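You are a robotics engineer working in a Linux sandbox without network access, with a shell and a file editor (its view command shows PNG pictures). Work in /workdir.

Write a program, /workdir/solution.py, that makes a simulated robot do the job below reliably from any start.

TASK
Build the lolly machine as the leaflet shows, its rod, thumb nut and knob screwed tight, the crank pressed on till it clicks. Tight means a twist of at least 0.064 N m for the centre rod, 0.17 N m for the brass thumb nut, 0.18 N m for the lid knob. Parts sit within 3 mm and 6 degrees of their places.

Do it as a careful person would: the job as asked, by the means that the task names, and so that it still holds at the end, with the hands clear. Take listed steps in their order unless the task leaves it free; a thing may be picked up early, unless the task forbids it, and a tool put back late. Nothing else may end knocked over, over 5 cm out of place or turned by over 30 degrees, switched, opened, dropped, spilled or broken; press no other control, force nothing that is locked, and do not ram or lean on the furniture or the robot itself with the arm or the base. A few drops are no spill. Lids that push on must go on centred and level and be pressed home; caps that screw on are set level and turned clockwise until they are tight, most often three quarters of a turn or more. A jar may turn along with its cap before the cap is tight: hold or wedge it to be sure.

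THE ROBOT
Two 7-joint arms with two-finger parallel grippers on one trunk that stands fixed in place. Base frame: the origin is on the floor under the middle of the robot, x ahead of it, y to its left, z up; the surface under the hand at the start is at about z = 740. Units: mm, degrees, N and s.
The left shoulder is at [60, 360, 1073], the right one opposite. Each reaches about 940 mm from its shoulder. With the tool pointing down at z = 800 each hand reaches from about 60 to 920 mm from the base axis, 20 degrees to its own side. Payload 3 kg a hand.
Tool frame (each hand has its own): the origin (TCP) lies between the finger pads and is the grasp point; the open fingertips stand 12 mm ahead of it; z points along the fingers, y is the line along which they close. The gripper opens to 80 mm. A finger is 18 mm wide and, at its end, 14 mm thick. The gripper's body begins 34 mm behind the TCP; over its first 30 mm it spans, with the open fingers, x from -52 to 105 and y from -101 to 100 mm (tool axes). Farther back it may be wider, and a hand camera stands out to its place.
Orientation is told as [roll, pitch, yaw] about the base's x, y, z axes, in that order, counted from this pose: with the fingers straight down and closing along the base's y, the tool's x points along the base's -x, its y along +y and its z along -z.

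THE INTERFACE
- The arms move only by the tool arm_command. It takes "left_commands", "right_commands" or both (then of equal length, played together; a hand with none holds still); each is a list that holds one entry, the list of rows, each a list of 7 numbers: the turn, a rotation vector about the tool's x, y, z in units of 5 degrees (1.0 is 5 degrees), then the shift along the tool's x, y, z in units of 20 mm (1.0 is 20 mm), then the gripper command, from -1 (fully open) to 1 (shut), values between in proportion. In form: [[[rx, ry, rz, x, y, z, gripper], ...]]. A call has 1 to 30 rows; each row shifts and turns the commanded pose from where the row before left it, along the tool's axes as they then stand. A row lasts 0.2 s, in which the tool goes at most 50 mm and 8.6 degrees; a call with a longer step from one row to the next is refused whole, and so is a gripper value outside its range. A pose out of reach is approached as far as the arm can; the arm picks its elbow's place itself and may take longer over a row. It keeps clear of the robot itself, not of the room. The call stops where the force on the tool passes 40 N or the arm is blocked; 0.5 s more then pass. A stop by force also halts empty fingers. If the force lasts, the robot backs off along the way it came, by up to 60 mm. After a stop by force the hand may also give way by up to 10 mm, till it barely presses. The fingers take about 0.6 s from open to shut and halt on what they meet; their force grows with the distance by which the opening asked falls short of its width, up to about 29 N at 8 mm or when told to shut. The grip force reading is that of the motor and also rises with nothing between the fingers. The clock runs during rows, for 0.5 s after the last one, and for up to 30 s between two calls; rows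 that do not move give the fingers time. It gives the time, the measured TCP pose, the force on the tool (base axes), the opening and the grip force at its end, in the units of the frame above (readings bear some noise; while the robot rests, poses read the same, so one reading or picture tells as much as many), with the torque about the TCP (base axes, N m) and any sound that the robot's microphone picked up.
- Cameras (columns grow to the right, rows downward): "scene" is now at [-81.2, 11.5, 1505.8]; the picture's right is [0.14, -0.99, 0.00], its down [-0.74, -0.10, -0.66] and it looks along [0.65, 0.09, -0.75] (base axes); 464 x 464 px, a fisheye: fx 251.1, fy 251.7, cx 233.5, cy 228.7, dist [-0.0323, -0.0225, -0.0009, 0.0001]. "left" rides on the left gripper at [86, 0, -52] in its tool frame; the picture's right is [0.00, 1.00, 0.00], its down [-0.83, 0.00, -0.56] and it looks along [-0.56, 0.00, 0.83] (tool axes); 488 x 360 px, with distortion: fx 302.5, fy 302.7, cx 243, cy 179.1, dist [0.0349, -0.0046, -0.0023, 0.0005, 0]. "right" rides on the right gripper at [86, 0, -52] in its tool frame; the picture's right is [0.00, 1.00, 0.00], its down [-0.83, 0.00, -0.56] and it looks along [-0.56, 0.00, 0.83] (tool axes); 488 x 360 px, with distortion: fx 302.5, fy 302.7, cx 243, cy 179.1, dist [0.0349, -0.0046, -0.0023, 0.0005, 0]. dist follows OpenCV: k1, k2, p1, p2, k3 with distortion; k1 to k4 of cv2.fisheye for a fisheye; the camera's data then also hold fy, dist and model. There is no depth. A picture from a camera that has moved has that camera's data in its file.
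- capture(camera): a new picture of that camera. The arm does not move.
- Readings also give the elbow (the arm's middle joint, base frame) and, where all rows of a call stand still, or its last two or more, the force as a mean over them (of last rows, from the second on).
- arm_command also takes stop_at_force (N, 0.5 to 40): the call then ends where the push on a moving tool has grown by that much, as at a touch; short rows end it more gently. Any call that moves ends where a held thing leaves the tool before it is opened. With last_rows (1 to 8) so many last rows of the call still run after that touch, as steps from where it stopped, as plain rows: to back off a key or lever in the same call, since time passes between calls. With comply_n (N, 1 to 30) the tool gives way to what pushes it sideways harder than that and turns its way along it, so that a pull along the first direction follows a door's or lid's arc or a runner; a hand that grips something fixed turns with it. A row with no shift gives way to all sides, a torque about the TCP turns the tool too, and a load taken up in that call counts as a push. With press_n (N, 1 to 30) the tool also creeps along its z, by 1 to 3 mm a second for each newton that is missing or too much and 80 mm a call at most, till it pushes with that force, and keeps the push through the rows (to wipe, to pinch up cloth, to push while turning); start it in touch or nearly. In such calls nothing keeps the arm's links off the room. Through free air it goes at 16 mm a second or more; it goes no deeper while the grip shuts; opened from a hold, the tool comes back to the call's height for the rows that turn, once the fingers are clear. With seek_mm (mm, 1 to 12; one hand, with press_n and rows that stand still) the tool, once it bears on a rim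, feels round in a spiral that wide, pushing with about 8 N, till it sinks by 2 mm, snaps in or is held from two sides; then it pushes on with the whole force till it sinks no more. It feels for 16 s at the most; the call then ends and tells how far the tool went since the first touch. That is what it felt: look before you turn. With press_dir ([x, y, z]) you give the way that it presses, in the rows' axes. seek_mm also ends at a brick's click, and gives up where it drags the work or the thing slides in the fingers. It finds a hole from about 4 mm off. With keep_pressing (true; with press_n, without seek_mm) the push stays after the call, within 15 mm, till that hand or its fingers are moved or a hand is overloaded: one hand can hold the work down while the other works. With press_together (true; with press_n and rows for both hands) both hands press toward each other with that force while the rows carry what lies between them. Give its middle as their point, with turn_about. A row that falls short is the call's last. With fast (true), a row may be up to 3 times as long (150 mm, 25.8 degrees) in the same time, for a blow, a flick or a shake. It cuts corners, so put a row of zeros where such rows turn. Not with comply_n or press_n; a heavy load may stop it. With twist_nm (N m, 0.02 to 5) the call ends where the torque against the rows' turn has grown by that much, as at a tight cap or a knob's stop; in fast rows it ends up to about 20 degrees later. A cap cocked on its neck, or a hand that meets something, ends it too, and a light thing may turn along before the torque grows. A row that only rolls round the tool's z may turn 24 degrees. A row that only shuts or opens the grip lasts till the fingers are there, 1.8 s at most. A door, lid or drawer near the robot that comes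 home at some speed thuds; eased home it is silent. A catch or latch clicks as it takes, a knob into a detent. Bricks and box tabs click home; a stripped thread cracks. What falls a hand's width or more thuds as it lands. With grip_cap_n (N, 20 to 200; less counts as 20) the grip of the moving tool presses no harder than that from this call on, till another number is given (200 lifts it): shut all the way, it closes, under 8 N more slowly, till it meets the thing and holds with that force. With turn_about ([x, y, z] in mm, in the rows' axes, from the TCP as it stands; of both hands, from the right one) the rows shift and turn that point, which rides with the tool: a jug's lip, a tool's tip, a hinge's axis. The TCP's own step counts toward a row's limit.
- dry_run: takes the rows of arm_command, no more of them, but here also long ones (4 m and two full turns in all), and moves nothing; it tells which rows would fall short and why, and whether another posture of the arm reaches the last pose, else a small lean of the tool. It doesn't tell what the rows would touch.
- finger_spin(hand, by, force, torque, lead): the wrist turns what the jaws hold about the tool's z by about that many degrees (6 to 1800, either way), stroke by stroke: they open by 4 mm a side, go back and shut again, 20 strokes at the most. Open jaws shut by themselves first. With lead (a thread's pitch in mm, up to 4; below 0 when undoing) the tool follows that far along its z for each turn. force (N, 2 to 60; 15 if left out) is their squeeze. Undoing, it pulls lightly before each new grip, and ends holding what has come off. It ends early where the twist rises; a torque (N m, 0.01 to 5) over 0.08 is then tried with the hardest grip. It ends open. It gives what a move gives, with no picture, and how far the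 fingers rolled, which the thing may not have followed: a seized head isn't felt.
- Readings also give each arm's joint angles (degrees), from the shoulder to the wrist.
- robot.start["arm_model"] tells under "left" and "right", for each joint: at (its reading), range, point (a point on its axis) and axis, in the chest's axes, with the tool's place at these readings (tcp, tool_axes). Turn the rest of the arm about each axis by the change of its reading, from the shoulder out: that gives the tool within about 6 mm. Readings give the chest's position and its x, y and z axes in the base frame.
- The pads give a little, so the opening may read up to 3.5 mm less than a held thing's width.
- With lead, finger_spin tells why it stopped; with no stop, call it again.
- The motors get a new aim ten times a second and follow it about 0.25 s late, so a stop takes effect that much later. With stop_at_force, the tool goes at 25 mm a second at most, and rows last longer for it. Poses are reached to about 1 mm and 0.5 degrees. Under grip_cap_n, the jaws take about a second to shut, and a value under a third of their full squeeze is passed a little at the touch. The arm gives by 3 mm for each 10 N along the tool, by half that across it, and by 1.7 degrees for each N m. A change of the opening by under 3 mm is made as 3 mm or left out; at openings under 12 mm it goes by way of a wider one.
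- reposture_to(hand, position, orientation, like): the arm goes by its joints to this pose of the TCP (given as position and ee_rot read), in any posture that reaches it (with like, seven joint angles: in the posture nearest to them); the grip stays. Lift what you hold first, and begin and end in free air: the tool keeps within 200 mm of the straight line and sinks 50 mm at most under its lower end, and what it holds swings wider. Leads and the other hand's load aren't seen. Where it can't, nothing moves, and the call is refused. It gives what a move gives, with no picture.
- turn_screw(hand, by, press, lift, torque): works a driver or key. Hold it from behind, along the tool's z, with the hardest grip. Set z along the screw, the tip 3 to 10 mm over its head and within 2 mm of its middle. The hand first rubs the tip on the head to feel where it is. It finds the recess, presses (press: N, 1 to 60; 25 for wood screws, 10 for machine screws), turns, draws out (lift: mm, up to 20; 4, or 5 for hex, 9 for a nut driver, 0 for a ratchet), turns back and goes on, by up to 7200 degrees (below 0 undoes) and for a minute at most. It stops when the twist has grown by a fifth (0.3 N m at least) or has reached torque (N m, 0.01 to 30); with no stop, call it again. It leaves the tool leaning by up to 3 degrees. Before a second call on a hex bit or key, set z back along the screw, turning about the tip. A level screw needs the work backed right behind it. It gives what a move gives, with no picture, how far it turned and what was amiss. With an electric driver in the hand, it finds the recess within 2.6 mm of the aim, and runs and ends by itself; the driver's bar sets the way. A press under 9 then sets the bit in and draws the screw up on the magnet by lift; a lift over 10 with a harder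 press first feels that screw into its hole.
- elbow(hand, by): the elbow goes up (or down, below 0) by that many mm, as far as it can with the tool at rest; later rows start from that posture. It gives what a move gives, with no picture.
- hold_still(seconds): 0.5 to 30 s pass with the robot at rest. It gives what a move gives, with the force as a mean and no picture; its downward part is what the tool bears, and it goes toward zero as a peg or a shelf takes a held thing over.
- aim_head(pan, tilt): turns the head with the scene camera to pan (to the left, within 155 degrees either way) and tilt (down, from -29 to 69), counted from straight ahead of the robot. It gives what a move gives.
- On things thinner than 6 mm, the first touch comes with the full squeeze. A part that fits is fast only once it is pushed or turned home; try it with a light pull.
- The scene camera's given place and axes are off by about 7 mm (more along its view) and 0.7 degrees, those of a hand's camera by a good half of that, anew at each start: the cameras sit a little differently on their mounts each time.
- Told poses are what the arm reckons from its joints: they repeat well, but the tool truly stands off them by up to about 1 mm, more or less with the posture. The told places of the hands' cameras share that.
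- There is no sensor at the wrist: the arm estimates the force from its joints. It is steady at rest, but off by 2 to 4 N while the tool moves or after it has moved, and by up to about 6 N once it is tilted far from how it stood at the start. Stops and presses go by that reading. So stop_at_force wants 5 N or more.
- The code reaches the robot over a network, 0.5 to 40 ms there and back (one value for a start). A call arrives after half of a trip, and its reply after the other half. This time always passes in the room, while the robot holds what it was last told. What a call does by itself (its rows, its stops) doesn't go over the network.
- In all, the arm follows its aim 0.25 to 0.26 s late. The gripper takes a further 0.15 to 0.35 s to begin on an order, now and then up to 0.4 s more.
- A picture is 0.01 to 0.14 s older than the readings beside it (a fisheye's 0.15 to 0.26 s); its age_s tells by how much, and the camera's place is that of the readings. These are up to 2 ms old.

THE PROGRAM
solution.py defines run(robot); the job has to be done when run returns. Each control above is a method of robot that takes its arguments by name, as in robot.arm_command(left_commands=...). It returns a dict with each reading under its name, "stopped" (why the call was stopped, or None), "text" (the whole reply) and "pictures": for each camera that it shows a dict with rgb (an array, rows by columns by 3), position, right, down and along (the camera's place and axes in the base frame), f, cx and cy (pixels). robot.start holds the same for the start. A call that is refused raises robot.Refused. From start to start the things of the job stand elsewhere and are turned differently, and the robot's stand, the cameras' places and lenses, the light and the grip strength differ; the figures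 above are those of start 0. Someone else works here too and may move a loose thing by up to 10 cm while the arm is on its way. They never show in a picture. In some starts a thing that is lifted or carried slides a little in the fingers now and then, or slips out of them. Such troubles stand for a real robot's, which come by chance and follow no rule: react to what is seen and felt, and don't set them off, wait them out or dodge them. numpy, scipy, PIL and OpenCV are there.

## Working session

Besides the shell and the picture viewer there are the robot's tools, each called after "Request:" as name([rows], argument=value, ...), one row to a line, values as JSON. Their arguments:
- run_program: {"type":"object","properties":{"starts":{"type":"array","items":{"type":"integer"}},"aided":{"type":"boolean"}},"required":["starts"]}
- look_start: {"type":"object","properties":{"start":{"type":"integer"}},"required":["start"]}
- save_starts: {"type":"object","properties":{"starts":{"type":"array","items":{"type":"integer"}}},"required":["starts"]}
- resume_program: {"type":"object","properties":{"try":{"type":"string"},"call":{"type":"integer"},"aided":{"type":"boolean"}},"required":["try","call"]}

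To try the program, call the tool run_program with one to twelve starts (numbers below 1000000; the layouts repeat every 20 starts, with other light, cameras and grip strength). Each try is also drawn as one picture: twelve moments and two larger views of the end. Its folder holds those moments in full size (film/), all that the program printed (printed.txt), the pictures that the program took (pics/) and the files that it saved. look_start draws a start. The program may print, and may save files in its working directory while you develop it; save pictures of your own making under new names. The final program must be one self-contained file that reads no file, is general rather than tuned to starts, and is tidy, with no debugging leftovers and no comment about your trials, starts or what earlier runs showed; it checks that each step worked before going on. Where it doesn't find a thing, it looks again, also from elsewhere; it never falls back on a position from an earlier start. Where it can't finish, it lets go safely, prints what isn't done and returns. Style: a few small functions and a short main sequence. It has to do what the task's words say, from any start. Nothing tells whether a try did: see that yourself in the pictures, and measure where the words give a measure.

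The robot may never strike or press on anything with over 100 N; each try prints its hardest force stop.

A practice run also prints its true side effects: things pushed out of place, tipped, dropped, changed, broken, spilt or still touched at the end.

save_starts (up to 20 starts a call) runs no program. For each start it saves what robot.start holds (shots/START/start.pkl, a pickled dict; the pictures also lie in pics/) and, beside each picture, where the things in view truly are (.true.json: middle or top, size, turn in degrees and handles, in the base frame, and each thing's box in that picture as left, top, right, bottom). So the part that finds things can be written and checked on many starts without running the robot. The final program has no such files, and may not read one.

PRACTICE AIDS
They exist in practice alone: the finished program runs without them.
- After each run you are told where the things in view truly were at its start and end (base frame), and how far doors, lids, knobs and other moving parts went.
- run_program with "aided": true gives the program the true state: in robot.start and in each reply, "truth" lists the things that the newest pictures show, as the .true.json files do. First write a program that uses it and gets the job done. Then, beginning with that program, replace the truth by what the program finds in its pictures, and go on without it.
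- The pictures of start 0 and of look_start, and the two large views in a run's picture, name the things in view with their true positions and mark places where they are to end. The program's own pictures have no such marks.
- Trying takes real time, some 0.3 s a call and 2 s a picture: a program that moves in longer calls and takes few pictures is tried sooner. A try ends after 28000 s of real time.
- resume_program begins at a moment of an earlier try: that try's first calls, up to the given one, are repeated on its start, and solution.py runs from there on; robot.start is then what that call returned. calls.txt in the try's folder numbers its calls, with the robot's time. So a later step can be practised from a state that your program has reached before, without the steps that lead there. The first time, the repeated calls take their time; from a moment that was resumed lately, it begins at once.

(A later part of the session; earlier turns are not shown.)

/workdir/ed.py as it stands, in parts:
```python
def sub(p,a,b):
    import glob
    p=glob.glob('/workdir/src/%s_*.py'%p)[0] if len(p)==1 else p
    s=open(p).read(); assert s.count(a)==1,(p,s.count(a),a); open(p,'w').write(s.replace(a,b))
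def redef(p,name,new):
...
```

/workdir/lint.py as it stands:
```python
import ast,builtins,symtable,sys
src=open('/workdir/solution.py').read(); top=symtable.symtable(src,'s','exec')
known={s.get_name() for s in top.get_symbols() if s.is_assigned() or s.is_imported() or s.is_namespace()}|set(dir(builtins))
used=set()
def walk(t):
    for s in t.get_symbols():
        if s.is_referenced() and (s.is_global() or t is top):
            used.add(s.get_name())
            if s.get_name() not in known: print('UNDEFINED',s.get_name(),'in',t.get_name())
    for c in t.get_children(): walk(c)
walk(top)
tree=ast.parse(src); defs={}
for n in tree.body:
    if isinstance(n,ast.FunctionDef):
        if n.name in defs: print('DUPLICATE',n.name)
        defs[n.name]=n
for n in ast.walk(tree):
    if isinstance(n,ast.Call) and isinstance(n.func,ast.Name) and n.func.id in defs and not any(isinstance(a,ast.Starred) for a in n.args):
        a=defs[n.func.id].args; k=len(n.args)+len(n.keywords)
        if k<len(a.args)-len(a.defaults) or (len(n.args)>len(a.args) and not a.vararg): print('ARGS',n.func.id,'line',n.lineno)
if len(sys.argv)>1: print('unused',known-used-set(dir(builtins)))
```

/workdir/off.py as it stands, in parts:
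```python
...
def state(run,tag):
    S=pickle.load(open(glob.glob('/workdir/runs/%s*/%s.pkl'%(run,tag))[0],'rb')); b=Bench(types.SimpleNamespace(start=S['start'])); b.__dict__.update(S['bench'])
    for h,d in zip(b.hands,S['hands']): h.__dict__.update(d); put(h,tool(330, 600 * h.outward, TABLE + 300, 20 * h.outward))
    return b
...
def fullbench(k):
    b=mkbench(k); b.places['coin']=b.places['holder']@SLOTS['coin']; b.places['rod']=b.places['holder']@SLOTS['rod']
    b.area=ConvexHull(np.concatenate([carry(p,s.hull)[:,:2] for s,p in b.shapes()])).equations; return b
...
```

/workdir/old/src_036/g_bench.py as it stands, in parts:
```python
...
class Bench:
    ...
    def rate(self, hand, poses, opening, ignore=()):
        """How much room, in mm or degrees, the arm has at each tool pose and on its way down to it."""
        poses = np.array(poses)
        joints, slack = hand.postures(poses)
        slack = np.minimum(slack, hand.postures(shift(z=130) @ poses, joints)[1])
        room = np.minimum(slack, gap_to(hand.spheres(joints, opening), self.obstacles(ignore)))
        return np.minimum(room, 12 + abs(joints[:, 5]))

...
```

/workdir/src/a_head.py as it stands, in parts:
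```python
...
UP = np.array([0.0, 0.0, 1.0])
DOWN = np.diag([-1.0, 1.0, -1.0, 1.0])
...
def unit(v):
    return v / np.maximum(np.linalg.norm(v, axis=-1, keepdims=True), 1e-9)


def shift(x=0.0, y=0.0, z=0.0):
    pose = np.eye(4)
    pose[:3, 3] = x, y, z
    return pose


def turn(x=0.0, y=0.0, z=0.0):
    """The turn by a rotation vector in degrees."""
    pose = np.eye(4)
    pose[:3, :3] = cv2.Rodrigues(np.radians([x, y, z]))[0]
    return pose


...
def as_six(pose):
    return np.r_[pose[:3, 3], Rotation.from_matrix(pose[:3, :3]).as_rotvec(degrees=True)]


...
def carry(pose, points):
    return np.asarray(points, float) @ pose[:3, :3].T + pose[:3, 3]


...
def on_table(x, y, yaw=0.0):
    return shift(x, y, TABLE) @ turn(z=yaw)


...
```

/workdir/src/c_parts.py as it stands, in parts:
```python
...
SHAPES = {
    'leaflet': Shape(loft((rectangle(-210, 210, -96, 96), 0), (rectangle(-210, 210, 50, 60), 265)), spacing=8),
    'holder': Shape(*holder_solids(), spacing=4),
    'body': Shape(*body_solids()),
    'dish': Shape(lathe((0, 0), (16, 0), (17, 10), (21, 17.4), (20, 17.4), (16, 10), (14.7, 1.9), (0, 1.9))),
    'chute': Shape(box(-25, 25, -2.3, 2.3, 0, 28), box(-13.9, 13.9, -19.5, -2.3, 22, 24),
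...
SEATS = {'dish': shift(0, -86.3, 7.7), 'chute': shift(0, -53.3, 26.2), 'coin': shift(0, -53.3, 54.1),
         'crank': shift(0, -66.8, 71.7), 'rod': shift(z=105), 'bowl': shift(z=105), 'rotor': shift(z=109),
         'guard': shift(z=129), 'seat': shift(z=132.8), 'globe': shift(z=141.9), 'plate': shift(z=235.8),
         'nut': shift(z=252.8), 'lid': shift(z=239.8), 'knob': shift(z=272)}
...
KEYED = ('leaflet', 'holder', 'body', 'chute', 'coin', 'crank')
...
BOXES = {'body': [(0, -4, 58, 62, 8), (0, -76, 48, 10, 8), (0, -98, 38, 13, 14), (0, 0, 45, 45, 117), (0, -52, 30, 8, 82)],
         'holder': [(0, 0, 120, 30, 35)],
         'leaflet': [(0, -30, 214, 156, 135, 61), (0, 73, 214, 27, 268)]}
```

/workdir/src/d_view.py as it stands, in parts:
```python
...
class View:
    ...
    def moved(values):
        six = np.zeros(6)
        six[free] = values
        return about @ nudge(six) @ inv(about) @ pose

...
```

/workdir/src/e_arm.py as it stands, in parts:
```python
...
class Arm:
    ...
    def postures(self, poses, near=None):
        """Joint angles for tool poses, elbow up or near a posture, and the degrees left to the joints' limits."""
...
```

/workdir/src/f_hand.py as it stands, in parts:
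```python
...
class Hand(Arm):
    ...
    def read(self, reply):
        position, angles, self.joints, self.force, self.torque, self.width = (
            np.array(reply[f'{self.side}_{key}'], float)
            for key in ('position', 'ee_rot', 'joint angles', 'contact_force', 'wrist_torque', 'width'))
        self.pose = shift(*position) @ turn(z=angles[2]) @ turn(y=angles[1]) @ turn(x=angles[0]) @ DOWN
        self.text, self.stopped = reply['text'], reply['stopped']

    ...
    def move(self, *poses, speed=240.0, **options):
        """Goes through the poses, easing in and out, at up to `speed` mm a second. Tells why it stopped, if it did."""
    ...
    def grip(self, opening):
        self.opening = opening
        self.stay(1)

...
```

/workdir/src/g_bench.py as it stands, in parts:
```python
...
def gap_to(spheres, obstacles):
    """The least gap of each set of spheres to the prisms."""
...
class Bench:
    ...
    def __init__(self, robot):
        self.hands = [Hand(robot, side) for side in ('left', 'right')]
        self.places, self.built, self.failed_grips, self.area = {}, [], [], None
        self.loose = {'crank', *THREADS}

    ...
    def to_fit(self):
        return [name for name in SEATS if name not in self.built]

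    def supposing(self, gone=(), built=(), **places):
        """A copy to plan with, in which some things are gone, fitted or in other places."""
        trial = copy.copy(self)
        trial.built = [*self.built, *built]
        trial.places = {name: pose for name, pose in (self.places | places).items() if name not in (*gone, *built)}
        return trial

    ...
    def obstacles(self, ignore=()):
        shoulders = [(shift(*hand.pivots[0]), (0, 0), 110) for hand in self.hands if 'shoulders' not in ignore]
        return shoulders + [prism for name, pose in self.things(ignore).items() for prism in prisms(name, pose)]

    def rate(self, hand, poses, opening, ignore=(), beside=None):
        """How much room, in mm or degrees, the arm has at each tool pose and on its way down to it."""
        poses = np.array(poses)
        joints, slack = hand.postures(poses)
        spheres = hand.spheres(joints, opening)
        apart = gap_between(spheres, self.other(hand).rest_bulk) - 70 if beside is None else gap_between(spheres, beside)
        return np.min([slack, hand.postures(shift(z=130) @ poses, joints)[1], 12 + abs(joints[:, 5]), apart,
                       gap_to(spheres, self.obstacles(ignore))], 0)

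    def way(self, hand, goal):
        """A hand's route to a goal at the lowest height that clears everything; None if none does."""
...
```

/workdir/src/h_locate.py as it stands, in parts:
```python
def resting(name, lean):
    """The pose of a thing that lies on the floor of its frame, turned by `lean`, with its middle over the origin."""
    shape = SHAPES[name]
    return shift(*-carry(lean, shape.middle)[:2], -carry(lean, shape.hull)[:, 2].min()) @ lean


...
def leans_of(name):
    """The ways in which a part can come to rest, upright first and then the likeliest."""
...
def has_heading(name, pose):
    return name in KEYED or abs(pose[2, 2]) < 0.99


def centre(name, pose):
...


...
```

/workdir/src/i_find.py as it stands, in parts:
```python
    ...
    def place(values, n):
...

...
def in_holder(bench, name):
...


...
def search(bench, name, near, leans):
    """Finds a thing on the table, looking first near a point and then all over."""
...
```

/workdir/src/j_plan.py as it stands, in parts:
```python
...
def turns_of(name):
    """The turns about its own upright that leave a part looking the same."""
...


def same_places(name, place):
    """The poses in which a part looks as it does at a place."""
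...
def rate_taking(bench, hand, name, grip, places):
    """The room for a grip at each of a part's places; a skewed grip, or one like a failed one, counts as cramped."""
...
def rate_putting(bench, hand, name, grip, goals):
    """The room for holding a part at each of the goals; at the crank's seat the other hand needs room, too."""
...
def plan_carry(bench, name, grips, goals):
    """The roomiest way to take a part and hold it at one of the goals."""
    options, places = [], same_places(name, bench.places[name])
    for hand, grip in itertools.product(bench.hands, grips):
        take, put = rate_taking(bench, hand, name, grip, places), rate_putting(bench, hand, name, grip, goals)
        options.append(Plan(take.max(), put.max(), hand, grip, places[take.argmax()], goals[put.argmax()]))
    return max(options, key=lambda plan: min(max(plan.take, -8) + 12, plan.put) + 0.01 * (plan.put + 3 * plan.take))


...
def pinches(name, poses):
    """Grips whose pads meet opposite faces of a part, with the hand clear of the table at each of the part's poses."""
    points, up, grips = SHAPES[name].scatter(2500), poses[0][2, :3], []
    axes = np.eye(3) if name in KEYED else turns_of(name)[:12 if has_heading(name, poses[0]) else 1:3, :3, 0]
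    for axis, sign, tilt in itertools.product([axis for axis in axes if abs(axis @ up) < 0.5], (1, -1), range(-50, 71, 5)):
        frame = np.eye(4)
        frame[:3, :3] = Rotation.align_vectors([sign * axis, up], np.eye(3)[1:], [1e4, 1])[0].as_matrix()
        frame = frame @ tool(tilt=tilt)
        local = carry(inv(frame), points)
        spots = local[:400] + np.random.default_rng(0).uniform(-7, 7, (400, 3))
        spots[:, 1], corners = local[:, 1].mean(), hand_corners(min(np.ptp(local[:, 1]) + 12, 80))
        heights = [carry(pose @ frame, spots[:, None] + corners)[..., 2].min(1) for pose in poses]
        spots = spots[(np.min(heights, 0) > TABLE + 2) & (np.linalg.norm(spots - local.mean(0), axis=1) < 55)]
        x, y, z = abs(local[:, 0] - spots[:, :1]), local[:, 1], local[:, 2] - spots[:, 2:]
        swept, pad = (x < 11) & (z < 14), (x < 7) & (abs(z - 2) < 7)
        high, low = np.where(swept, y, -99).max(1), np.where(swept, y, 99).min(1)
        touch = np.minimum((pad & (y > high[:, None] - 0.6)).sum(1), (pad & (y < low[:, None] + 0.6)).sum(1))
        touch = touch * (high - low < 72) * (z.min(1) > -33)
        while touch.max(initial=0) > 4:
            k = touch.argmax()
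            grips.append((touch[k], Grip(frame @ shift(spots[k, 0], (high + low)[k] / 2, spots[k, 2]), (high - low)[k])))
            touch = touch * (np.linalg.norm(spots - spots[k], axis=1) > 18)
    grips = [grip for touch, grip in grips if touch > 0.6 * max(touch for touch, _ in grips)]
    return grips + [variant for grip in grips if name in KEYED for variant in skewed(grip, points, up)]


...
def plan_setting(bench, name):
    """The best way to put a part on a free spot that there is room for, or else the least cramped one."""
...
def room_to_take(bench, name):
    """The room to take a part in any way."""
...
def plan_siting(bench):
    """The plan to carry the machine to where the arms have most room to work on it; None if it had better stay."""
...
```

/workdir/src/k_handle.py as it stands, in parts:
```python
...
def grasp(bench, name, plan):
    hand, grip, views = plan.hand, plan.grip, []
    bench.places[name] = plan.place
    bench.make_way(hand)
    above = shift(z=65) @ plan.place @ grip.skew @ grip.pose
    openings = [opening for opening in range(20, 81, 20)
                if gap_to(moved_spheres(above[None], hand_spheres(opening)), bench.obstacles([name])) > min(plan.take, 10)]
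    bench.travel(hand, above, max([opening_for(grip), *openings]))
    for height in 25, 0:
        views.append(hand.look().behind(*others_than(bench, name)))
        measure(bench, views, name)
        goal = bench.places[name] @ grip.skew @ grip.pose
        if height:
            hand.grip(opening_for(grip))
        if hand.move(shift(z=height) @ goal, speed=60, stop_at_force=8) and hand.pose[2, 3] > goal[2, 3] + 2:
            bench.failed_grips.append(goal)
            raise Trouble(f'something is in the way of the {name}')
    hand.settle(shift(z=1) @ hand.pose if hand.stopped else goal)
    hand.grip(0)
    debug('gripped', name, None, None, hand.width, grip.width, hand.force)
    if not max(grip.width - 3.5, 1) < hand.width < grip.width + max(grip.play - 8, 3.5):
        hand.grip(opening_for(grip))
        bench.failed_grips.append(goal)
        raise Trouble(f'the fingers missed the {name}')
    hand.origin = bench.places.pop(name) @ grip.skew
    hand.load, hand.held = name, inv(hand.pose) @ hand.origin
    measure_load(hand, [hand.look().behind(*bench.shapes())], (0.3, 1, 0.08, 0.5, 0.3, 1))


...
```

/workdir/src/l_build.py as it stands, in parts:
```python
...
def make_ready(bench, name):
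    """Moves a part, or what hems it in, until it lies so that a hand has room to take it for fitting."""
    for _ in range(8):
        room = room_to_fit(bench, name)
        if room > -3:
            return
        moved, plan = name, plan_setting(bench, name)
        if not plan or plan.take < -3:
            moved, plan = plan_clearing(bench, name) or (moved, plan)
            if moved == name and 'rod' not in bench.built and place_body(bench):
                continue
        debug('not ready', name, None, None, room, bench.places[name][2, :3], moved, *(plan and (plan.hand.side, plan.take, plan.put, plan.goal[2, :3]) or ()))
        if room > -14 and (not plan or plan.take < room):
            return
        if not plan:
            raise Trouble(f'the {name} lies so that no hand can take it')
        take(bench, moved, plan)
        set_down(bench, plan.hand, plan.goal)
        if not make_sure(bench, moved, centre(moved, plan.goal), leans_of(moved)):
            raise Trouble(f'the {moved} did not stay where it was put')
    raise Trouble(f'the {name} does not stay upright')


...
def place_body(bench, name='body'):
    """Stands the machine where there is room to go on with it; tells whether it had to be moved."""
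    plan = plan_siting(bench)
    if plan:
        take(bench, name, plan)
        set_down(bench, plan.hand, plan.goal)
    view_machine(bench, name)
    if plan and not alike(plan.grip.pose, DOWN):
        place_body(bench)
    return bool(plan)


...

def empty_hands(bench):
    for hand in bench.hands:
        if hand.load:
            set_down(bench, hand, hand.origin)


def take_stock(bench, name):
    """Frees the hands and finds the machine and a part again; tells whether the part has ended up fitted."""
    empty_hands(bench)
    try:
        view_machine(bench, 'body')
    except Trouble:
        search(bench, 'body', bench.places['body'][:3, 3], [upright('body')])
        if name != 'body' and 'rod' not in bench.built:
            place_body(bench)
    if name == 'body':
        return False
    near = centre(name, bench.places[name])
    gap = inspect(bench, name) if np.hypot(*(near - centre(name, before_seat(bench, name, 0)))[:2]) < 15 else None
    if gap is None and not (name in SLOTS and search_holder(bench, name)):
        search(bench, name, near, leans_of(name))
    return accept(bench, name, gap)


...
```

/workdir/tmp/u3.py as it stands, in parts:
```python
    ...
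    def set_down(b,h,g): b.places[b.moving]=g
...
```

View /workdir/tmp/m.png

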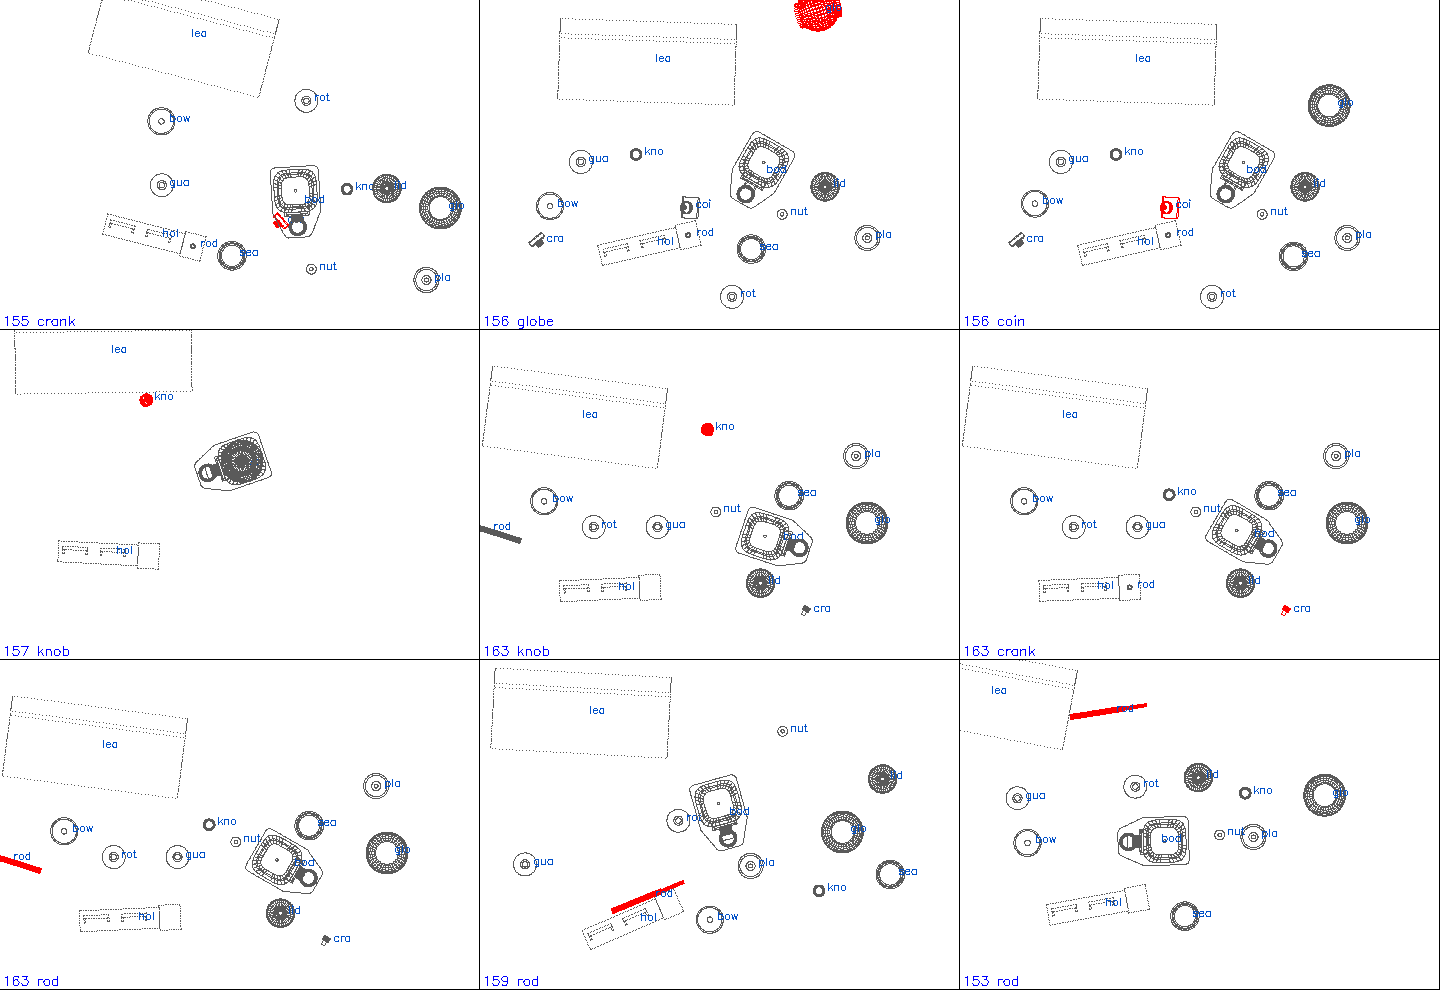

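```bash
cd /workdir && ./lr 046_start163 1700 1997 150 50 | grep -v -e 'body'; echo; ./lr 046_start163 441 700 150 30
```

```text
[1701 3269s] measure knob d321 [-0.09 -0.04 -0.02  0.    0.    0.  ] 0.8 0.8
[1705 3273s] measure knob d322 [ 0.02  0.09 -0.04  0.    0.    0.  ] 0.77 0.71
[1711 3278s] gripped knob  27.4 28 [-2.4 -1.  -0.5]
[1713 3279s] load knob d323 [ 0.45 -0.68  0.06 -0.04 -0.09 -0.05] 0.47 0.48 27.4 
[1716 3285s]    > arm_command heard: thud
[1717 3285s] DROP knob [554.96 -40.26 150.04]
[1717 3285s] TROUBLE the knob slipped out of the fingers  [545.71 -54.48 890.14]
[1718 3285s] NOW knob [686.0, 113.0, 753.0] 110.0 86 @ 1718
[1726 3297s] search knob d325 1.05
[1740 3320s] closer knob d326 0.51 0.4 [-0.01  0.35 -0.94] [688.2  114.17 753.89]
[1740 3320s] site   2067.0 [680. -75.] -150.0 15.69 56.95 [  0.   0. 119.   0.   0. 160.]
[1757 3367s]    > arm_command stopped in row 3 (right hand): the held thing left the tool; the commanded pose is now the measured one
[1782 3400s] site   2067.0 [680. -75.] -150.0 15.69 56.95 [  0.   0. 119.   0.   0. 160.]
[1805 3456s]    > arm_command stopped in row 6 (right hand): TOUCH
[1817 3473s] search knob d342 1.1
[1831 3493s] closer knob d343 0.58 0.28 [0.26 0.96 0.1 ] [686.81 112.89 752.47]
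[1831 3493s] site   617.99
[1835 3529s] not ready knob  -99 [0.26 0.96 0.1 ] knob right -7.26 46.66 [0.26 0.96 0.1 ]
[1839 3534s] measure knob d347 [ 0.64 -0.2   0.05 -0.22 -0.81 -0.08] 0.53 0.53
[1841 3538s]    > arm_command stopped in row 4 (right hand): TOUCH
[1841 3538s] TROUBLE something is in the way of the knob  [0. 0. 0.]
[1842 3538s] NOW knob [686.0, 113.0, 753.0] 110.0 86 @ 1842
[1853 3557s] search knob d349 1.13
[1867 3578s] closer knob d350 0.61 0.41 [0.15 0.98 0.1 ] [686.96 112.85 752.19]
[1867 3578s] site   718.34
[1871 3614s] not ready knob  -99 [0.15 0.98 0.1 ] knob right -11.0 48.7 [0.15 0.98 0.1 ]
[1875 3619s] measure knob d354 [ 0.46 -0.13  0.44  0.02  0.1   0.01] 0.61 0.62
[1879 3623s] measure knob d355 [ 0.13 -0.06  0.12  0.01  0.08  0.01] 0.6 0.58
[1880 3624s]    > arm_command stopped in row 2 (right hand): TOUCH
[1880 3624s] TROUBLE something is in the way of the knob  [0. 0. 0.]
[1881 3624s] NOW knob [686.0, 113.0, 753.0] 110.0 86 @ 1881
[1891 3641s] search knob d357 1.21
[1905 3661s] closer knob d358 0.66 0.37 [0.27 0.96 0.11] [686.78 112.9  752.08]
[1905 3661s] site   1166.39
[1909 3696s] not ready knob  -99 [0.27 0.96 0.11] knob right -11.76 32.39 [0.15 0.55 0.82]
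[1914 3707s] measure knob d362 [ 0.78 -0.24  0.19 -0.07 -0.24 -0.03] 0.55 0.54

[441 735s] DROP crank [635.94 -33.38 102.91]
[441 735s] TROUBLE the crank slipped out of the fingers  [619.69 -44.97 881.1 ]
[442 735s] NOW crank [600.0, -152.0, 748.0] 44.0 104 @ 442
[450 743s] search crank d073 0.86
[463 767s] closer crank d074 0.39 -1.0 [ 0.19 -0.9  -0.4 ] [323.21 -73.05 767.15]
[467 802s] search crank d077 0.38
[471 809s] search crank d078 0.42
[475 814s] search crank d079 0.86
[488 836s] closer crank d080 0.21 0.04 [0.   0.24 0.97] [473.87 108.06 747.71]
[494 876s] search crank d083 0.68
[508 900s] closer crank d084 0.23 0.05 [0.   0.24 0.97] [465.88 139.57 747.69]
[512 936s] search crank d087 0.5
[516 942s] search crank d088 0.64
[528 969s] closer crank d089 0.28 -0.12 [-0.03 -0.9   0.44] [260.17 382.5  754.58]
[532 1006s] search crank d091 0.67
[544 1021s] closer crank d092 0.13 -0.07 [0.   0.24 0.97] [ 637.39 -680.55  747.68]
[548 1055s] search crank d095 0.58
[556 1067s] closer crank d096 0.17 -0.4 [0.66 0.   0.75] [ 867.98 -645.17  761.94]
[560 1102s] search crank d098 0.35
[566 1111s] search crank d099 0.32
[570 1115s] search crank d100 0
[574 1119s] search crank d101 0.56
[588 1144s] closer crank d102 0.63 -0.71 [0.14 0.1  0.99] [468.77 678.22 753.69]
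[588 1144s] not ready crank  -99.0 [0.14 0.1  0.99] crank left 51.84 41.35 [0.   0.24 0.97]
[594 1178s] measure crank d105 [ 0.1   0.2  -0.03  0.02  0.01  0.11] 0.03 0.03
[594 1178s] TROUBLE the crank is not where it was  [0. 0. 0.]
[595 1178s] NOW crank [600.0, -152.0, 748.0] 44.0 104 @ 547
[607 1194s] search crank d107 0
[611 1198s] search crank d108 0.56
[626 1225s] closer crank d109 0.32 -0.4 [-0.27 -0.9   0.35] [323.01 -85.07 766.99]
```

```bash
cd /workdir && ./lr 046_start157 1345 1531 130 70 | grep -e closer -e NOW -e 'not ready' -e DROP | head -22; ./lr 046_start159 482 800 130 34 | grep -v -e holder -e slot
```

```text
[1347 2365s] DROP knob [653.28  -3.35 317.91]
[1348 2365s] NOW knob [825.0, 222.0, 753.0] 36.0 51 @ 1348
[1395 2440s] closer knob d237 0.6 0.13 [0.   0.81 0.58] [825.71 221.92 753.88]
[1395 2440s] not ready knob  -99 [0.   0.81 0.58] knob
[1396 2440s] NOW knob [826.0, 222.0, 753.0] 37.0 48 @ 1396
[1416 2500s] closer knob d242 0.57 0.18 [-0.02  0.76 -0.65] [825.   224.94 755.72]
[1416 2500s] not ready knob  -99 [-0.02  0.76 -0.65] knob
[1417 2500s] NOW knob [826.0, 222.0, 753.0] 37.0 48 @ 1417
[1437 2560s] closer knob d247 0.53 0.07 [0.   0.81 0.58] [825.65 222.15 753.84]
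[1437 2560s] not ready knob  -99 [0.   0.81 0.58] knob
[1438 2560s] NOW knob [826.0, 222.0, 753.0] 37.0 48 @ 1438
[1458 2619s] closer knob d252 0.57 0.3 [ 0.37 -0.51  0.78] [826.37 221.89 751.8 ]
[1458 2619s] not ready knob  -99 [ 0.37 -0.51  0.78] knob left -3.02 54.88 [0.22 0.65 0.72]
[1468 2663s] NOW knob [826.0, 222.0, 753.0] 37.0 48 @ 1468
[1488 2689s] closer knob d259 0.6 0.08 [0.   0.81 0.58] [825.67 222.06 753.88]
[1488 2689s] not ready knob  -99 [0.   0.81 0.58] knob
[1489 2689s] NOW knob [826.0, 222.0, 753.0] 37.0 48 @ 1489
[1509 2749s] closer knob d264 0.61 0.17 [0.02 0.74 0.67] [826.2  221.72 752.56]
[1509 2749s] not ready knob  -99 [0.02 0.74 0.67] knob
[1510 2749s] NOW knob [826.0, 222.0, 753.0] 37.0 48 @ 1510
[1530 2808s] closer knob d269 0.51 0.31 [ 0.39 -0.5   0.77] [826.36 221.93 751.57]
[1530 2808s] not ready knob  -99 [ 0.39 -0.5   0.77] knob
[482 753s]    > arm_command heard: thud
[482 753s] DROP rod [617.55  30.9  145.87]
[482 753s] TROUBLE the rod slipped out of the fingers  [633.34  16.56 886.41]
[483 753s] NOW rod [509.0, 62.0, 749.0] -110.0 93 @ 483
[528 833s] search rod d084 0.77
[543 857s] closer rod d085 0.41 0.72 [ 0.  1. -0.] [540.49  48.1  745.89]
[543 857s] not ready rod  -99 [ 0.  1. -0.] rod left 26.14 39.88 [ 0.  1. -0.]
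[549 880s] measure rod d088 [-2.32  0.   -0.87  0.    2.88 -0.  ] 0.5 0.5
[553 885s] measure rod d089 [-0.92  0.   -0.09  0.    0.76 -0.  ] 0.46 0.47
[559 890s] gripped rod  11.2 11.85 [ 0.  -0.1 -1. ]
[561 891s] load rod d090 [ 0.03 -0.11  0.   -0.    0.02  0.13] 0.25 0.26 11.2 
[566 899s] load rod d091 [ 0.    0.08  0.56  0.01  0.03 -0.17] 0.25 0.3 11.2 
[570 906s] load rod d092 [-4.92 -0.01  0.8  -0.18 -3.57 -0.3 ] 0.3 0.41 11.2 
[570 906s] load rod d093 [-4.92 -0.01  0.8  -0.18 -3.57 -0.3 ] 0.3 0.41 11.2 
[572 910s]    > arm_command stopped in row 10 (left hand): TOUCH
[572 910s] set down rod  [ 0.15 -0.21 -0.52 -0.02 -0.13  0.11] [-1.3  1.4 -0.6]
[592 946s] closer rod d094 0.45 0.53 [ 0.  1. -0.] [649.88 265.93 745.97]
[592 946s] not ready rod  -99 [ 0.  1. -0.] rod left 37.92 53.87 [0. 0. 1.]
[598 966s] measure rod d097 [-3.49 -0.   -0.65 -0.    1.4  -0.  ] 0.45 0.46
[602 971s] measure rod d098 [-0.1  -0.01 -0.1   0.    0.01 -0.  ] 0.43 0.35
[608 976s] gripped rod  10.9 11.85 [-0.1 -0.2 -0.3]
[610 977s] load rod d099 [ 0.02  0.04 -0.    0.   -0.02  0.39] 0.32 0.33 10.9 
[615 984s] load rod d100 [ 0.01 -0.23 -0.01  0.21  0.13 -0.05] 0.34 0.35 10.9 
[619 992s] load rod d101 [ 0.44  0.4  -0.46  0.14 -0.    0.37] 0.4 0.42 10.9 
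[619 992s] load rod d102 [ 0.44  0.4  -0.46  0.14 -0.    0.37] 0.4 0.42 10.9 
[621 996s]    > arm_command stopped in row 10 (left hand): TOUCH
[621 996s] set down rod  [ 0.05 -0.97 -2.34  0.16  0.2   0.31] [ 0.2  1.1 -3.7]
[623 998s]    > arm_command heard: thud
[638 1025s] closer rod d103 0.17 -0.02 [-0.14  0.61 -0.78] [691.93 382.73 854.32]
[638 1025s] TROUBLE the rod did not stay where it was put  [0. 0. 0.]
[639 1025s] NOW rod [429.0, 173.0, 746.0] 23.0 90 @ 639
```

```bash
cd /workdir && ./lr 046_start159 700 860 130 54 | grep -v -e holder -e slot | head -24; cat > tmp/v2.py <<'EOF'
exec(open('off.py').read())
b=state('046_start159','trouble_rod')
p=plan_setting(b,'rod'); h=p.hand
pose=p.place@p.grip.skew@p.grip.pose; above=shift(z=65)@pose
print(h.side,p.take,p.put,as_six(pose@DOWN),pose[:3,2])
for z in (0,65,130,200): print(z,h.postures([shift(z=z)@pose]), h.postures([shift(z=z)@pose],h.postures([pose])[0])[1])
print(b.way(h,above) is None)
EOF
OMP_NUM_THREADS=1 python3 - < tmp/v2.py
```

```text
[713 1148s] closer rod d118 0.51 0.16 [ 0.  1. -0.] [428.67 172.41 745.96]
[713 1148s] site   807.0
[717 1180s] not ready rod  -99 [ 0.  1. -0.] rod left -11.0 56.54 [0. 0. 1.]
[719 1185s] tight travel left  4
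[719 1185s] TROUBLE the left hand finds no clear way  [0. 0. 0.]
[766 1265s] search rod d130 0
[770 1268s] search rod d131 0
[774 1271s] search rod d132 1.12
[788 1294s] closer rod d133 0.53 0.44 [ 0.  1. -0.] [430.54 173.98 745.95]
[788 1294s] site   807.0
[792 1328s] not ready rod  -99 [ 0.  1. -0.] rod left -11.0 56.54 [0. 0. 1.]
[794 1333s] tight travel left  4
[794 1333s] TROUBLE the left hand finds no clear way  [0. 0. 0.]
[841 1413s] search rod d145 0.91
[855 1436s] closer rod d146 0.54 0.6 [ 0.  1. -0.] [430.41 173.68 745.94]
[855 1436s] site   807.0
[859 1468s] not ready rod  -99 [ 0.  1. -0.] rod left -11.0 56.54 [0. 0. 1.]
left -11.0 56.54340662125226 [440.77 144.3  754.09   0.    -0.   112.32] [-0.  0. -1.]
0 (array([[  29.55,   24.43,    0.  ,  146.19,    0.  ,    9.38, -218.14]]), array([-9.14])) [-9.14]
65 (array([[  29.55,   12.49,    0.  ,  148.87,    0.  ,   18.63, -218.14]]), array([-9.14])) [-9.14]
130 (array([[  29.55,    1.55,    0.  ,  149.37,   -0.  ,   29.08, -218.14]]), array([-9.14])) [-9.14]
200 (array([[  29.55,   -8.29,    0.  ,  147.42,   -0.  ,   40.86, -218.13]]), array([-9.13])) [-9.13]
True
```

```bash
cd /workdir && cat ed.py; cat p2; cat > tmp/v3.py <<'EOF'
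exec(open('off.py').read())
import sys,time
rng=np.random.default_rng(5); res=collections.defaultdict(list)
for k in range(int(os.environ.get('A',0)),int(os.environ.get('B',10))):
  for name in ('knob','nut','coin','crank','chute','lid','rotor','rod','globe','dish','plate'):
    for wall in ('leaflet','holder','body'):
        rng=np.random.default_rng([k,len(name),len(wall)])
        b=fullbench(k); order=list(SEATS); b.built=order[:order.index(name)]
        for n in order: b.places.pop(n)
        leans=leans_of(name); lean=leans[rng.integers(min(len(leans),3))]
        if name=='rod': lean=resting('rod',turn(x=90))
        c=centre(wall,b.places[wall])[:2]
        if wall=='leaflet': c=carry(b.places[wall],(rng.uniform(-60,200),0,0))[:2]; d=-b.places[wall][:2,1]
        else: a=rng.uniform(0,6.28) if wall=='body' else rng.uniform(-1.8,1); d=np.array([np.cos(a),np.sin(a)])
        yaw=rng.uniform(0,360); ts=np.arange(300,0,-1.)
        P=np.array([on_table(*(c+t*d),yaw)@lean for t in ts])
        pts=carry(b.places[wall],SHAPES[wall].points); pts=pts[pts[:,2]<760][:,:2]; eq=ConvexHull(pts).equations
        out=[(carry(p,SHAPES[name].points)[:,:2]@eq[:,:2].T+eq[:,2]).max(1).min() for p in P]
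        b.places[name]=P[np.argmax(np.array(out)<1)]
        res[name,wall].append(room_to_take(b,name))
for name in dict.fromkeys(n for n,_ in res):
    print(name.ljust(6),*['%s %s'%(w[:3],' '.join('%3d'%min(v,9) for v in sorted(res[name,w]))) for w in ('leaflet','holder','body')],sep=' | ')
EOF
time OMP_NUM_THREADS=1 A=0 B=8 python3 - < tmp/v3.py
```

```text
def sub(p,a,b):
    import glob
    p=glob.glob('/workdir/src/%s_*.py'%p)[0] if len(p)==1 else p
    s=open(p).read(); assert s.count(a)==1,(p,s.count(a),a); open(p,'w').write(s.replace(a,b))
def redef(p,name,new):
    import glob,re
    p=glob.glob('/workdir/src/%s_*.py'%p)[0] if len(p)==1 else p
    s=open(p).read(); m=re.search(r'^( *)(def|class) %s[(:].*?\n(?=\n+( {0,4})\S|\n*\Z)'%name,s,re.S|re.M); assert m,name
    ind=len(m.group(1)); lines=s[m.start():].split('\n'); k=1
    while k<len(lines) and (not lines[k].strip() or len(lines[k])-len(lines[k].lstrip())>ind): k+=1
    while not lines[k-1].strip(): k-=1
    open(p,'w').write(s[:m.start()]+new.strip('\n')+'\n'+'\n'.join(lines[k:]))
#!/bin/bash
# p2 script a b : runs a script on seeds a..b-1 on two cores
(KS="range($2,$3,2)" OMP_NUM_THREADS=1 python3 - < $1 > tmp/o1.txt 2>&1 &  KS="range($2+1,$3,2)" OMP_NUM_THREADS=1 python3 - < $1 > tmp/o2.txt 2>&1; wait); sort -n tmp/o1.txt tmp/o2.txt
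knob   | lea -99 -18 -15  -9   0   0   0   1 | hol  -5   0   1   2   4   4   7   9 | bod -27 -12 -12  -6   0   3   5   6
nut    | lea -99 -23  -5  -2  -1   0   0   0 | hol -11 -11 -11 -11 -10  -8   1   3 | bod -19  -8  -2   0   0   2   2   3
coin   | lea -99 -11  -9  -7   1   5   7   9 | hol  -8   0   0   0   4   5   9   9 | bod  -3   3   4   7   8   9   9   9
crank  | lea -99 -10  -7  -5  -4  -2  -1   0 | hol -10 -10  -7  -7  -7  -4   2   8 | bod -25 -14 -14  -5  -3   5   8   9
chute  | lea -99 -10   0   0   3   4   4   7 | hol -10   0   0   5   5   7   9   9 | bod -35 -20 -14  -2   2   3   9   9
lid    | lea -99  -8   5   9   9   9   9   9 | hol  -8  -6  -4   9   9   9   9   9 | bod -10   9   9   9   9   9   9   9
rotor  | lea -99  -5   0   9   9   9   9   9 | hol -10  -6  -3   9   9   9   9   9 | bod -32 -29 -11   6   7   9   9   9
rod    | lea -99 -31   3   9   9   9   9   9 | hol   7   9   9   9   9   9   9   9 | bod -31 -31 -17 -11   8   9   9   9
globe  | lea -99 -99   9   9   9   9   9   9 | hol   1   5   9   9   9   9   9   9 | bod -99 -99 -33 -30  -1   8   9   9
dish   | lea -99  -9  -3   9   9   9   9   9 | hol   3   9   9   9   9   9   9   9 | bod -23   0   3   9   9   9   9   9
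plate  | lea -58 -15 -10   1   9   9   9   9 | hol -10  -7  -4   9   9   9   9   9 | bod -32 -30 -16 -11   9   9   9   9
real	4m34.621s
user	4m30.529s
sys	0m2.428s
```

```bash
cd /workdir && cat > tmp/e.py <<'EOF'
exec(open('ed.py').read())
sub('j',"""    axes = np.eye(3) if name in KEYED else turns_of(name)[:12 if has_heading(name, poses[0]) else 1:3, :3, 0]
""","""    heading = has_heading(name, poses[0])
    axes = np.eye(3)[:1 + 2 * heading] if name in KEYED or not heading else [unit(np.cross(up, UP)), UP]
""")
sub('j',"for grip in grips if name in KEYED for variant","for grip in grips if heading for variant")
sub('c',"'holder': [(0, 0, 120, 30, 35)],","'holder': [(0, 0, 120, 25, 8), (95, 0, 25, 30, 35), (-35, 4, 75, 9, 28)],")
sub('g',"""        return np.min([slack, hand.postures(shift(z=130) @ poses, joints)[1], 12 + abs(joints[:, 5]), apart,
                       gap_to(spheres, self.obstacles(ignore))], 0)""","""        slack = np.minimum(slack, hand.postures(shift(z=130) @ poses, joints)[1])
        return np.min([np.where(slack > -2, slack, -99), 12 + abs(joints[:, 5]), apart, gap_to(spheres, self.obstacles(ignore))], 0)""")
EOF
python3 tmp/e.py; head -12 off.py; (time OMP_NUM_THREADS=1 A=0 B=8 python3 - < tmp/v3.py) 2>&1
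```

```text
import glob,pickle,time,sys,types
exec(''.join(open(f).read() for f in sorted(glob.glob('/workdir/src/[a-y]_*.py'))))
np.set_printoptions(suppress=True,linewidth=200,precision=1)
from tools import montage
import dimfit as _d
true_pose,survey_data,NAMES=_d.true_pose,_d.survey,_d.NAMES
LAY=pickle.load(open('/workdir/tmp/layouts.pkl','rb'))
def debug(*a): pass
def mkbench(k):
    r=types.SimpleNamespace(start=pickle.load(open('/workdir/shots/%d/start.pkl'%k,'rb')))
    b=Bench(r); b.places={n:true_pose(t) for n,t in LAY[k].items()}; return b
def state(run,tag):
knob   | lea -99  -7  -3  -2   0   0   0   1 | hol  -3   4   7   8   8   9   9   9 | bod -12  -3   0   0   0   3   5   6
nut    | lea -99 -23 -10  -5  -1   0   0   0 | hol   0   0   0   0   0   0   1   6 | bod -10  -2   0   0   2   2   3   4
coin   | lea -99 -11 -10  -9   1   5   7   9 | hol  -8   0   0   4   5   9   9   9 | bod  -3   3   4   7   8   9   9   9
crank  | lea -99 -10  -7  -5  -4  -2  -1   0 | hol  -3  -1   0   1   1   8   8   8 | bod -25 -14 -14  -5  -3   5   8   9
chute  | lea -99 -10   0   0   3   4   4   7 | hol  -3   9   9   9   9   9   9   9 | bod -35 -20 -14  -2   2   3   9   9
lid    | lea -59  -8   5   9   9   9   9   9 | hol   9   9   9   9   9   9   9   9 | bod   9   9   9   9   9   9   9   9
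rotor  | lea -99   0   0   9   9   9   9   9 | hol   9   9   9   9   9   9   9   9 | bod -22 -11   7   9   9   9   9   9
rod    | lea -99 -99   3   9   9   9   9   9 | hol   7   9   9   9   9   9   9   9 | bod -22 -13 -11  -5   8   9   9   9
globe  | lea -99 -99   9   9   9   9   9   9 | hol   8   9   9   9   9   9   9   9 | bod -99 -99 -99 -99  -1   8   9   9
dish   | lea -99  -4   0   9   9   9   9   9 | hol   0   9   9   9   9   9   9   9 | bod   3   9   9   9   9   9   9   9
plate  | lea -99 -12 -10   1   9   9   9   9 | hol   9   9   9   9   9   9   9   9 | bod -27 -11   9   9   9   9   9   9

real	8m40.279s
user	8m33.368s
sys	0m3.620s
```

```bash
cd /workdir && ./lr 046_start156 282 800 125 200 | grep -e closer -e 'not ready' -e 'set down' -e TROUBLE -e gripped -e heard | grep -v holder | cut -d' ' -f1,3- | head -44
```

```text
[282 TROUBLE the coin slipped out of the fingers  [536.85  -5.14 824.12]
[335 closer coin d052 0.6 0.55 [ 0.   0.8 -0.6] [497.88  76.44 748.72]
[335 not ready coin  -99.0 [ 0.   0.8 -0.6] knob left 27.92 40.55 [0. 0. 1.]
[351 gripped knob  26.5 27.69 [-0.2  0.4  1.2]
[360 set down knob  [-0.23  0.4  -5.65 -0.25  0.1   0.06] [ 0.1  1.3 -0.4]
[374 closer knob d059 0.7 0.58 [0. 0. 1.] [431.89 -46.41 750.39]
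[374 not ready coin  -99.0 [ 0.   0.8 -0.6] knob left 36.21 54.91 [0. 0. 1.]
[388 gripped knob  25.9 27.69 [0.1 1.  0.5]
[397 set down knob  [-0.34  0.14 -1.97  0.09 -0.    0.05] [-0.6  0.1  0.4]
[413 closer knob d066 0.67 0.58 [0. 0. 1.] [624.91 200.2  750.46]
[413 not ready coin  -99.0 [ 0.   0.8 -0.6] knob left 57.13 56.45 [0. 0. 1.]
[426 gripped knob  25.9 27.69 [ 1.  -0.3  0. ]
[435 set down knob  [ 0.21 -0.69 -1.47  0.04  0.06  0.18] [ 0.6 -0.5  0.4]
[451 closer knob d073 0.74 0.6 [0. 0. 1.] [625.5  175.01 750.49]
[451 not ready coin  -99.0 [ 0.   0.8 -0.6] knob left 53.83 54.64 [0. 0. 1.]
[464 gripped knob  25.9 27.69 [-0.1  0.   0.1]
[473 set down knob  [ 0.49 -0.94 -1.74  0.14  0.28 -0.59] [-1.1  0.2  1.4]
[489 closer knob d080 0.65 0.58 [0. 0. 1.] [599.81 225.09 750.54]
[489 not ready coin  -99.0 [ 0.   0.8 -0.6] knob left 51.94 57.3 [0. 0. 1.]
[505 gripped knob  25.9 27.69 [-0.9 -0.1 -0.3]
[514 set down knob  [-0.03 -0.62 -1.83 -0.   -0.08 -0.18] [0.9 0.9 0.2]
[530 closer knob d087 0.72 0.6 [0. 0. 1.] [625.28 199.77 750.44]
[530 not ready coin  -99.0 [ 0.   0.8 -0.6] knob left 57.06 56.45 [0. 0. 1.]
[546 gripped knob  25.9 27.69 [-0.6 -0.8 -0.2]
[555 set down knob  [-0.31 -0.49 -1.86 -0.18 -0.28  0.13] [0.3 0.2 0.6]
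[571 closer knob d094 0.71 0.61 [0. 0. 1.] [625.3  174.8  750.45]
[571 not ready coin  -99.0 [ 0.   0.8 -0.6] knob left 53.84 54.64 [0. 0. 1.]
[587 gripped knob  25.9 27.69 [-0.5 -0.5 -0.4]
[596 set down knob  [ 0.12  0.28 -1.94 -0.26 -0.19  0.23] [-0.7  1.1  0.7]
[612 closer knob d101 0.77 0.6 [0. 0. 1.] [599.89 225.11 750.37]
[612 not ready coin  -99.0 [ 0.   0.8 -0.6] knob left 51.94 57.3 [0. 0. 1.]
[628 gripped knob  25.9 27.69 [-0.7 -0.3 -0.1]
[637 set down knob  [-0.02 -1.2  -2.27 -0.01 -0.08  0.11] [-1.1 -0.5  0.1]
[653 closer knob d108 0.71 0.58 [0. 0. 1.] [624.97 199.69 750.46]
[653 TROUBLE the coin does not stay upright  [0. 0. 0.]
[708 closer coin d120 0.64 0.54 [ 0.   0.8 -0.6] [497.81  76.28 748.73]
[708 not ready coin  -99.0 [ 0.   0.8 -0.6] knob left 57.1 56.45 [0. 0. 1.]
[715 TROUBLE the knob is not where it was  [0. 0. 0.]
[768 closer coin d133 0.65 0.56 [ 0.   0.8 -0.6] [498.07  76.2  748.73]
[768 not ready coin  -99.0 [ 0.   0.8 -0.6] knob left 57.1 56.45 [0. 0. 1.]
[774 TROUBLE the knob is not where it was  [0. 0. 0.]
```

```bash
cd /workdir && cat > tmp/e.py <<'EOF'
exec(open('ed.py').read())
redef('j','plan_clearing','''
def plan_clearing(bench, name):
    """A neighbour that hems a part in, with a plan to move it away; None if there is no such thing."""
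    others = [other for other in bench.to_fit() if other != name and not in_holder(bench, other)]
    near = sorted(others, key=lambda other: np.hypot(*(bench.places[other] - bench.places[name])[:2, 3]))[:3]
    room, helpful = room_to_take(bench, name), set()
    for group in *itertools.combinations(near, 1), *itertools.combinations(near, 2):
        if helpful.isdisjoint(group) and room_to_take(bench.supposing(gone=group), name) > max(room + 1, -3):
            helpful.update(group)
            for other in group:
                plan = plan_setting(bench, other)
                if plan and plan.take > room:
                    return other, plan
    return None
''')
EOF
python3 tmp/e.py; cat > tmp/v2.py <<'EOF'
exec(open('off.py').read())
for run,n in eval(os.environ['L']):
    b=state(run,'trouble_'+n); t=time.time()
    if 'body' not in b.places: b.places['body']=state(run,'coin').places['body']
    b.failed_grips=[]
    p=plan_setting(b,n); t1=time.time()-t
    print(run,n,round(room_to_take(b,n),1),p and (p.hand.side,round(p.take,1),round(p.put,1),p.goal[2,:3],(p.place@p.grip.skew@p.grip.pose)[:3,2]),round(t1))
EOF
(L="[('046_start155','crank'),('046_start156','globe'),('046_start156','coin')]" OMP_NUM_THREADS=1 python3 - < tmp/v2.py &  L="[('046_start157','knob'),('046_start163','knob'),('046_start159','rod')]" OMP_NUM_THREADS=1 python3 - < tmp/v2.py; wait)
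```

```text
046_start155 crank -8.3 None 4
046_start156 globe -99 None 2
046_start156 coin -5.6 ('right', np.float64(-5.6), np.float64(23.2), array([ 0.  , -0.54, -0.84]), array([-0.11, -0.13, -0.98])) 44
046_start157 knob -7.6 ('left', np.float64(-7.5), np.float64(58.2), array([0., 0., 1.]), array([ 0.39, -0.17, -0.91])) 144
046_start163 knob 1.3 ('left', np.float64(1.3), np.float64(42.3), array([0., 0., 1.]), array([ 0.67,  0.23, -0.71])) 5
046_start159 rod -6.7 ('right', np.float64(-6.7), np.float64(32.5), array([0., 0., 1.]), array([-0.,  0., -1.])) 9
```

```bash
cd /workdir && cat > tmp/e.py <<'EOF'
exec(open('ed.py').read())
sub('j',"""    options, places = [], same_places(name, bench.places[name])
    for hand, grip in itertools.product(bench.hands, grips):
        take, put = rate_taking(bench, hand, name, grip, places), rate_putting(bench, hand, name, grip, goals)
""","""    options, places = [], same_places(name, bench.places[name])
    takes = [(rate_taking(bench, hand, name, grip, places), hand, grip) for hand in bench.hands for grip in grips]
    for take, hand, grip in sorted(takes, key=lambda entry: -entry[0].max())[:100]:
        put = rate_putting(bench, hand, name, grip, goals)
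""")
sub('j',"""    for hand, grip in itertools.product(bench.hands, grips):
        onward""","""    for hand, grip in itertools.product(bench.hands, grips[::len(grips) // 60 + 1]):
        onward""")
sub('g',"self.places, self.built, self.failed_grips, self.area = {}, [], [], None","self.places, self.built, self.failed_grips, self.area, self.touched = {}, [], [], None, None")
sub('k',"""    bench.places[name] = plan.place
""","""    bench.places[name], bench.touched = plan.place, name
""")
sub('l',"if moved == name and 'rod' not in bench.built and place_body(bench):","if moved == name and place_body(bench):")
sub('l',"""if name != 'body' and 'rod' not in bench.built:
            place_body(bench)
    if name == 'body':
        return False
""","""if name != 'body':
            place_body(bench)
    if name == 'body':
        return False
    if bench.touched != name and bench.touched in bench.to_fit():
        search(bench, bench.touched, centre(bench.touched, bench.places[bench.touched]), leans_of(bench.touched))
""")
sub('l','''"""Stands the machine where there is room to go on with it; tells whether it had to be moved."""
    plan = plan_siting(bench)
''','''"""Stands the machine where there is room to go on, while it is light enough to lift; tells whether it was moved."""
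    plan = 'coin' not in bench.built and plan_siting(bench)
''')
redef('l','empty_hands','''
def free_hands(bench):
    """Draws in an arm that is at full stretch, and puts back what the hands hold."""
    for hand in bench.hands:
        if hand.joints[3] < 45:
            hand.move(shift(*50 * unit(hand.pivots[0] - hand.pose[:3, 3])) @ hand.pose, stop_at_force=6)
        if hand.load:
            set_down(bench, hand, hand.origin)
''')
sub('l',"    empty_hands(bench)","    free_hands(bench)")
sub('z',"empty_hands","free_hands")
EOF
python3 tmp/e.py; python3 lint.py x; (L="[('046_start156','coin')]" OMP_NUM_THREADS=1 python3 - < tmp/v2.py &  L="[('046_start157','knob')]" OMP_NUM_THREADS=1 python3 - < tmp/v2.py; wait); ./lr 046_start160 190 480 125 200 | grep -e closer -e 'not ready' -e 'set down' -e TROUBLE -e gripped -e heard -e held -e limit | grep -v holder | cut -d' ' -f1,3- | head -24;  ./lr 046_start153 670 760 145 200 | grep -e plan -e held -e '>' | cut -d' ' -f1,3- | head
```

```text
unused {'run', 'snap', 'time'}
046_start156 coin -5.6 ('right', np.float64(-5.6), np.float64(23.2), array([ 0.  , -0.54, -0.84]), array([-0.11, -0.13, -0.98])) 31
046_start157 knob -7.6 ('left', np.float64(-7.5), np.float64(58.2), array([0., 0., 1.]), array([ 0.39, -0.17, -0.91])) 69
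[190 TROUBLE the coin slipped out of the fingers  [520.51 169.88 942.8 ]
[250 closer coin d036 0.63 0.72 [ 0. -1.  0.] [532.86 183.38 751.65]
[266 gripped body  5.5 6 [ 0.6 -2.5  1.5]
[275 set down body  [ 1.07  0.32  0.47  0.11 -0.19 -0.18] [ 1.5 -1.1 -0.5]
[281 not ready coin  -99.0 [ 0. -1.  0.] coin right 6.42 43.42 [ 0. -1.  0.]
[285    > arm_command stopped in row 5 (right hand): the force on the tool passed its limit at 48 N (the readings are f
[285 held up   [ 6.97  5.76 52.2  -1.07  1.    0.27] [ 27.   46.5  27.5  83.7 -16.6  54.8 -95.5]
[285 TROUBLE the right hand was held up: stopped in row 5 (right hand): the force on the tool passed its limit at 48 N 
[350 closer coin d054 0.58 0.76 [ 0. -1.  0.] [532.83 183.62 751.62]
[350 not ready coin  -99.0 [ 0. -1.  0.] coin right 6.03 43.92 [ 0. -1.  0.]
[364 gripped coin  27.2 27.89 [-0.9  2.2  1.5]
[373 set down coin  [ 1.06  1.56  0.55  0.09 -0.41 -0.16] [-0.7  1.4  0.2]
[391 closer coin d061 0.65 0.84 [ 0. -1.  0.] [501.4   74.9  751.76]
[391 not ready coin  -99.0 [ 0. -1.  0.] coin left 18.17 55.63 [ 0.   -0.05  1.  ]
[407 gripped coin  27.0 27.89 [-0.7 -0.9  1.5]
[416 set down coin  [ 0.27  0.09 -4.62 -0.05  0.19 -0.01] [ 0.2  0.4 -0.6]
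[430 closer coin d068 0.63 0.56 [-0.    0.39  0.92] [497.97  70.67 758.53]
[441 gripped coin  4.5 5 [-0.7 -2.6 -0.7]
[676    > arm_command heard: thud
[700 plan crank  left 15.94 34.12 1
[742    > arm_command stopped in row 12 (left hand): TOUCH
[749    > arm_command heard: snap
[760 plan rod  right 57.93 45.03 0
```

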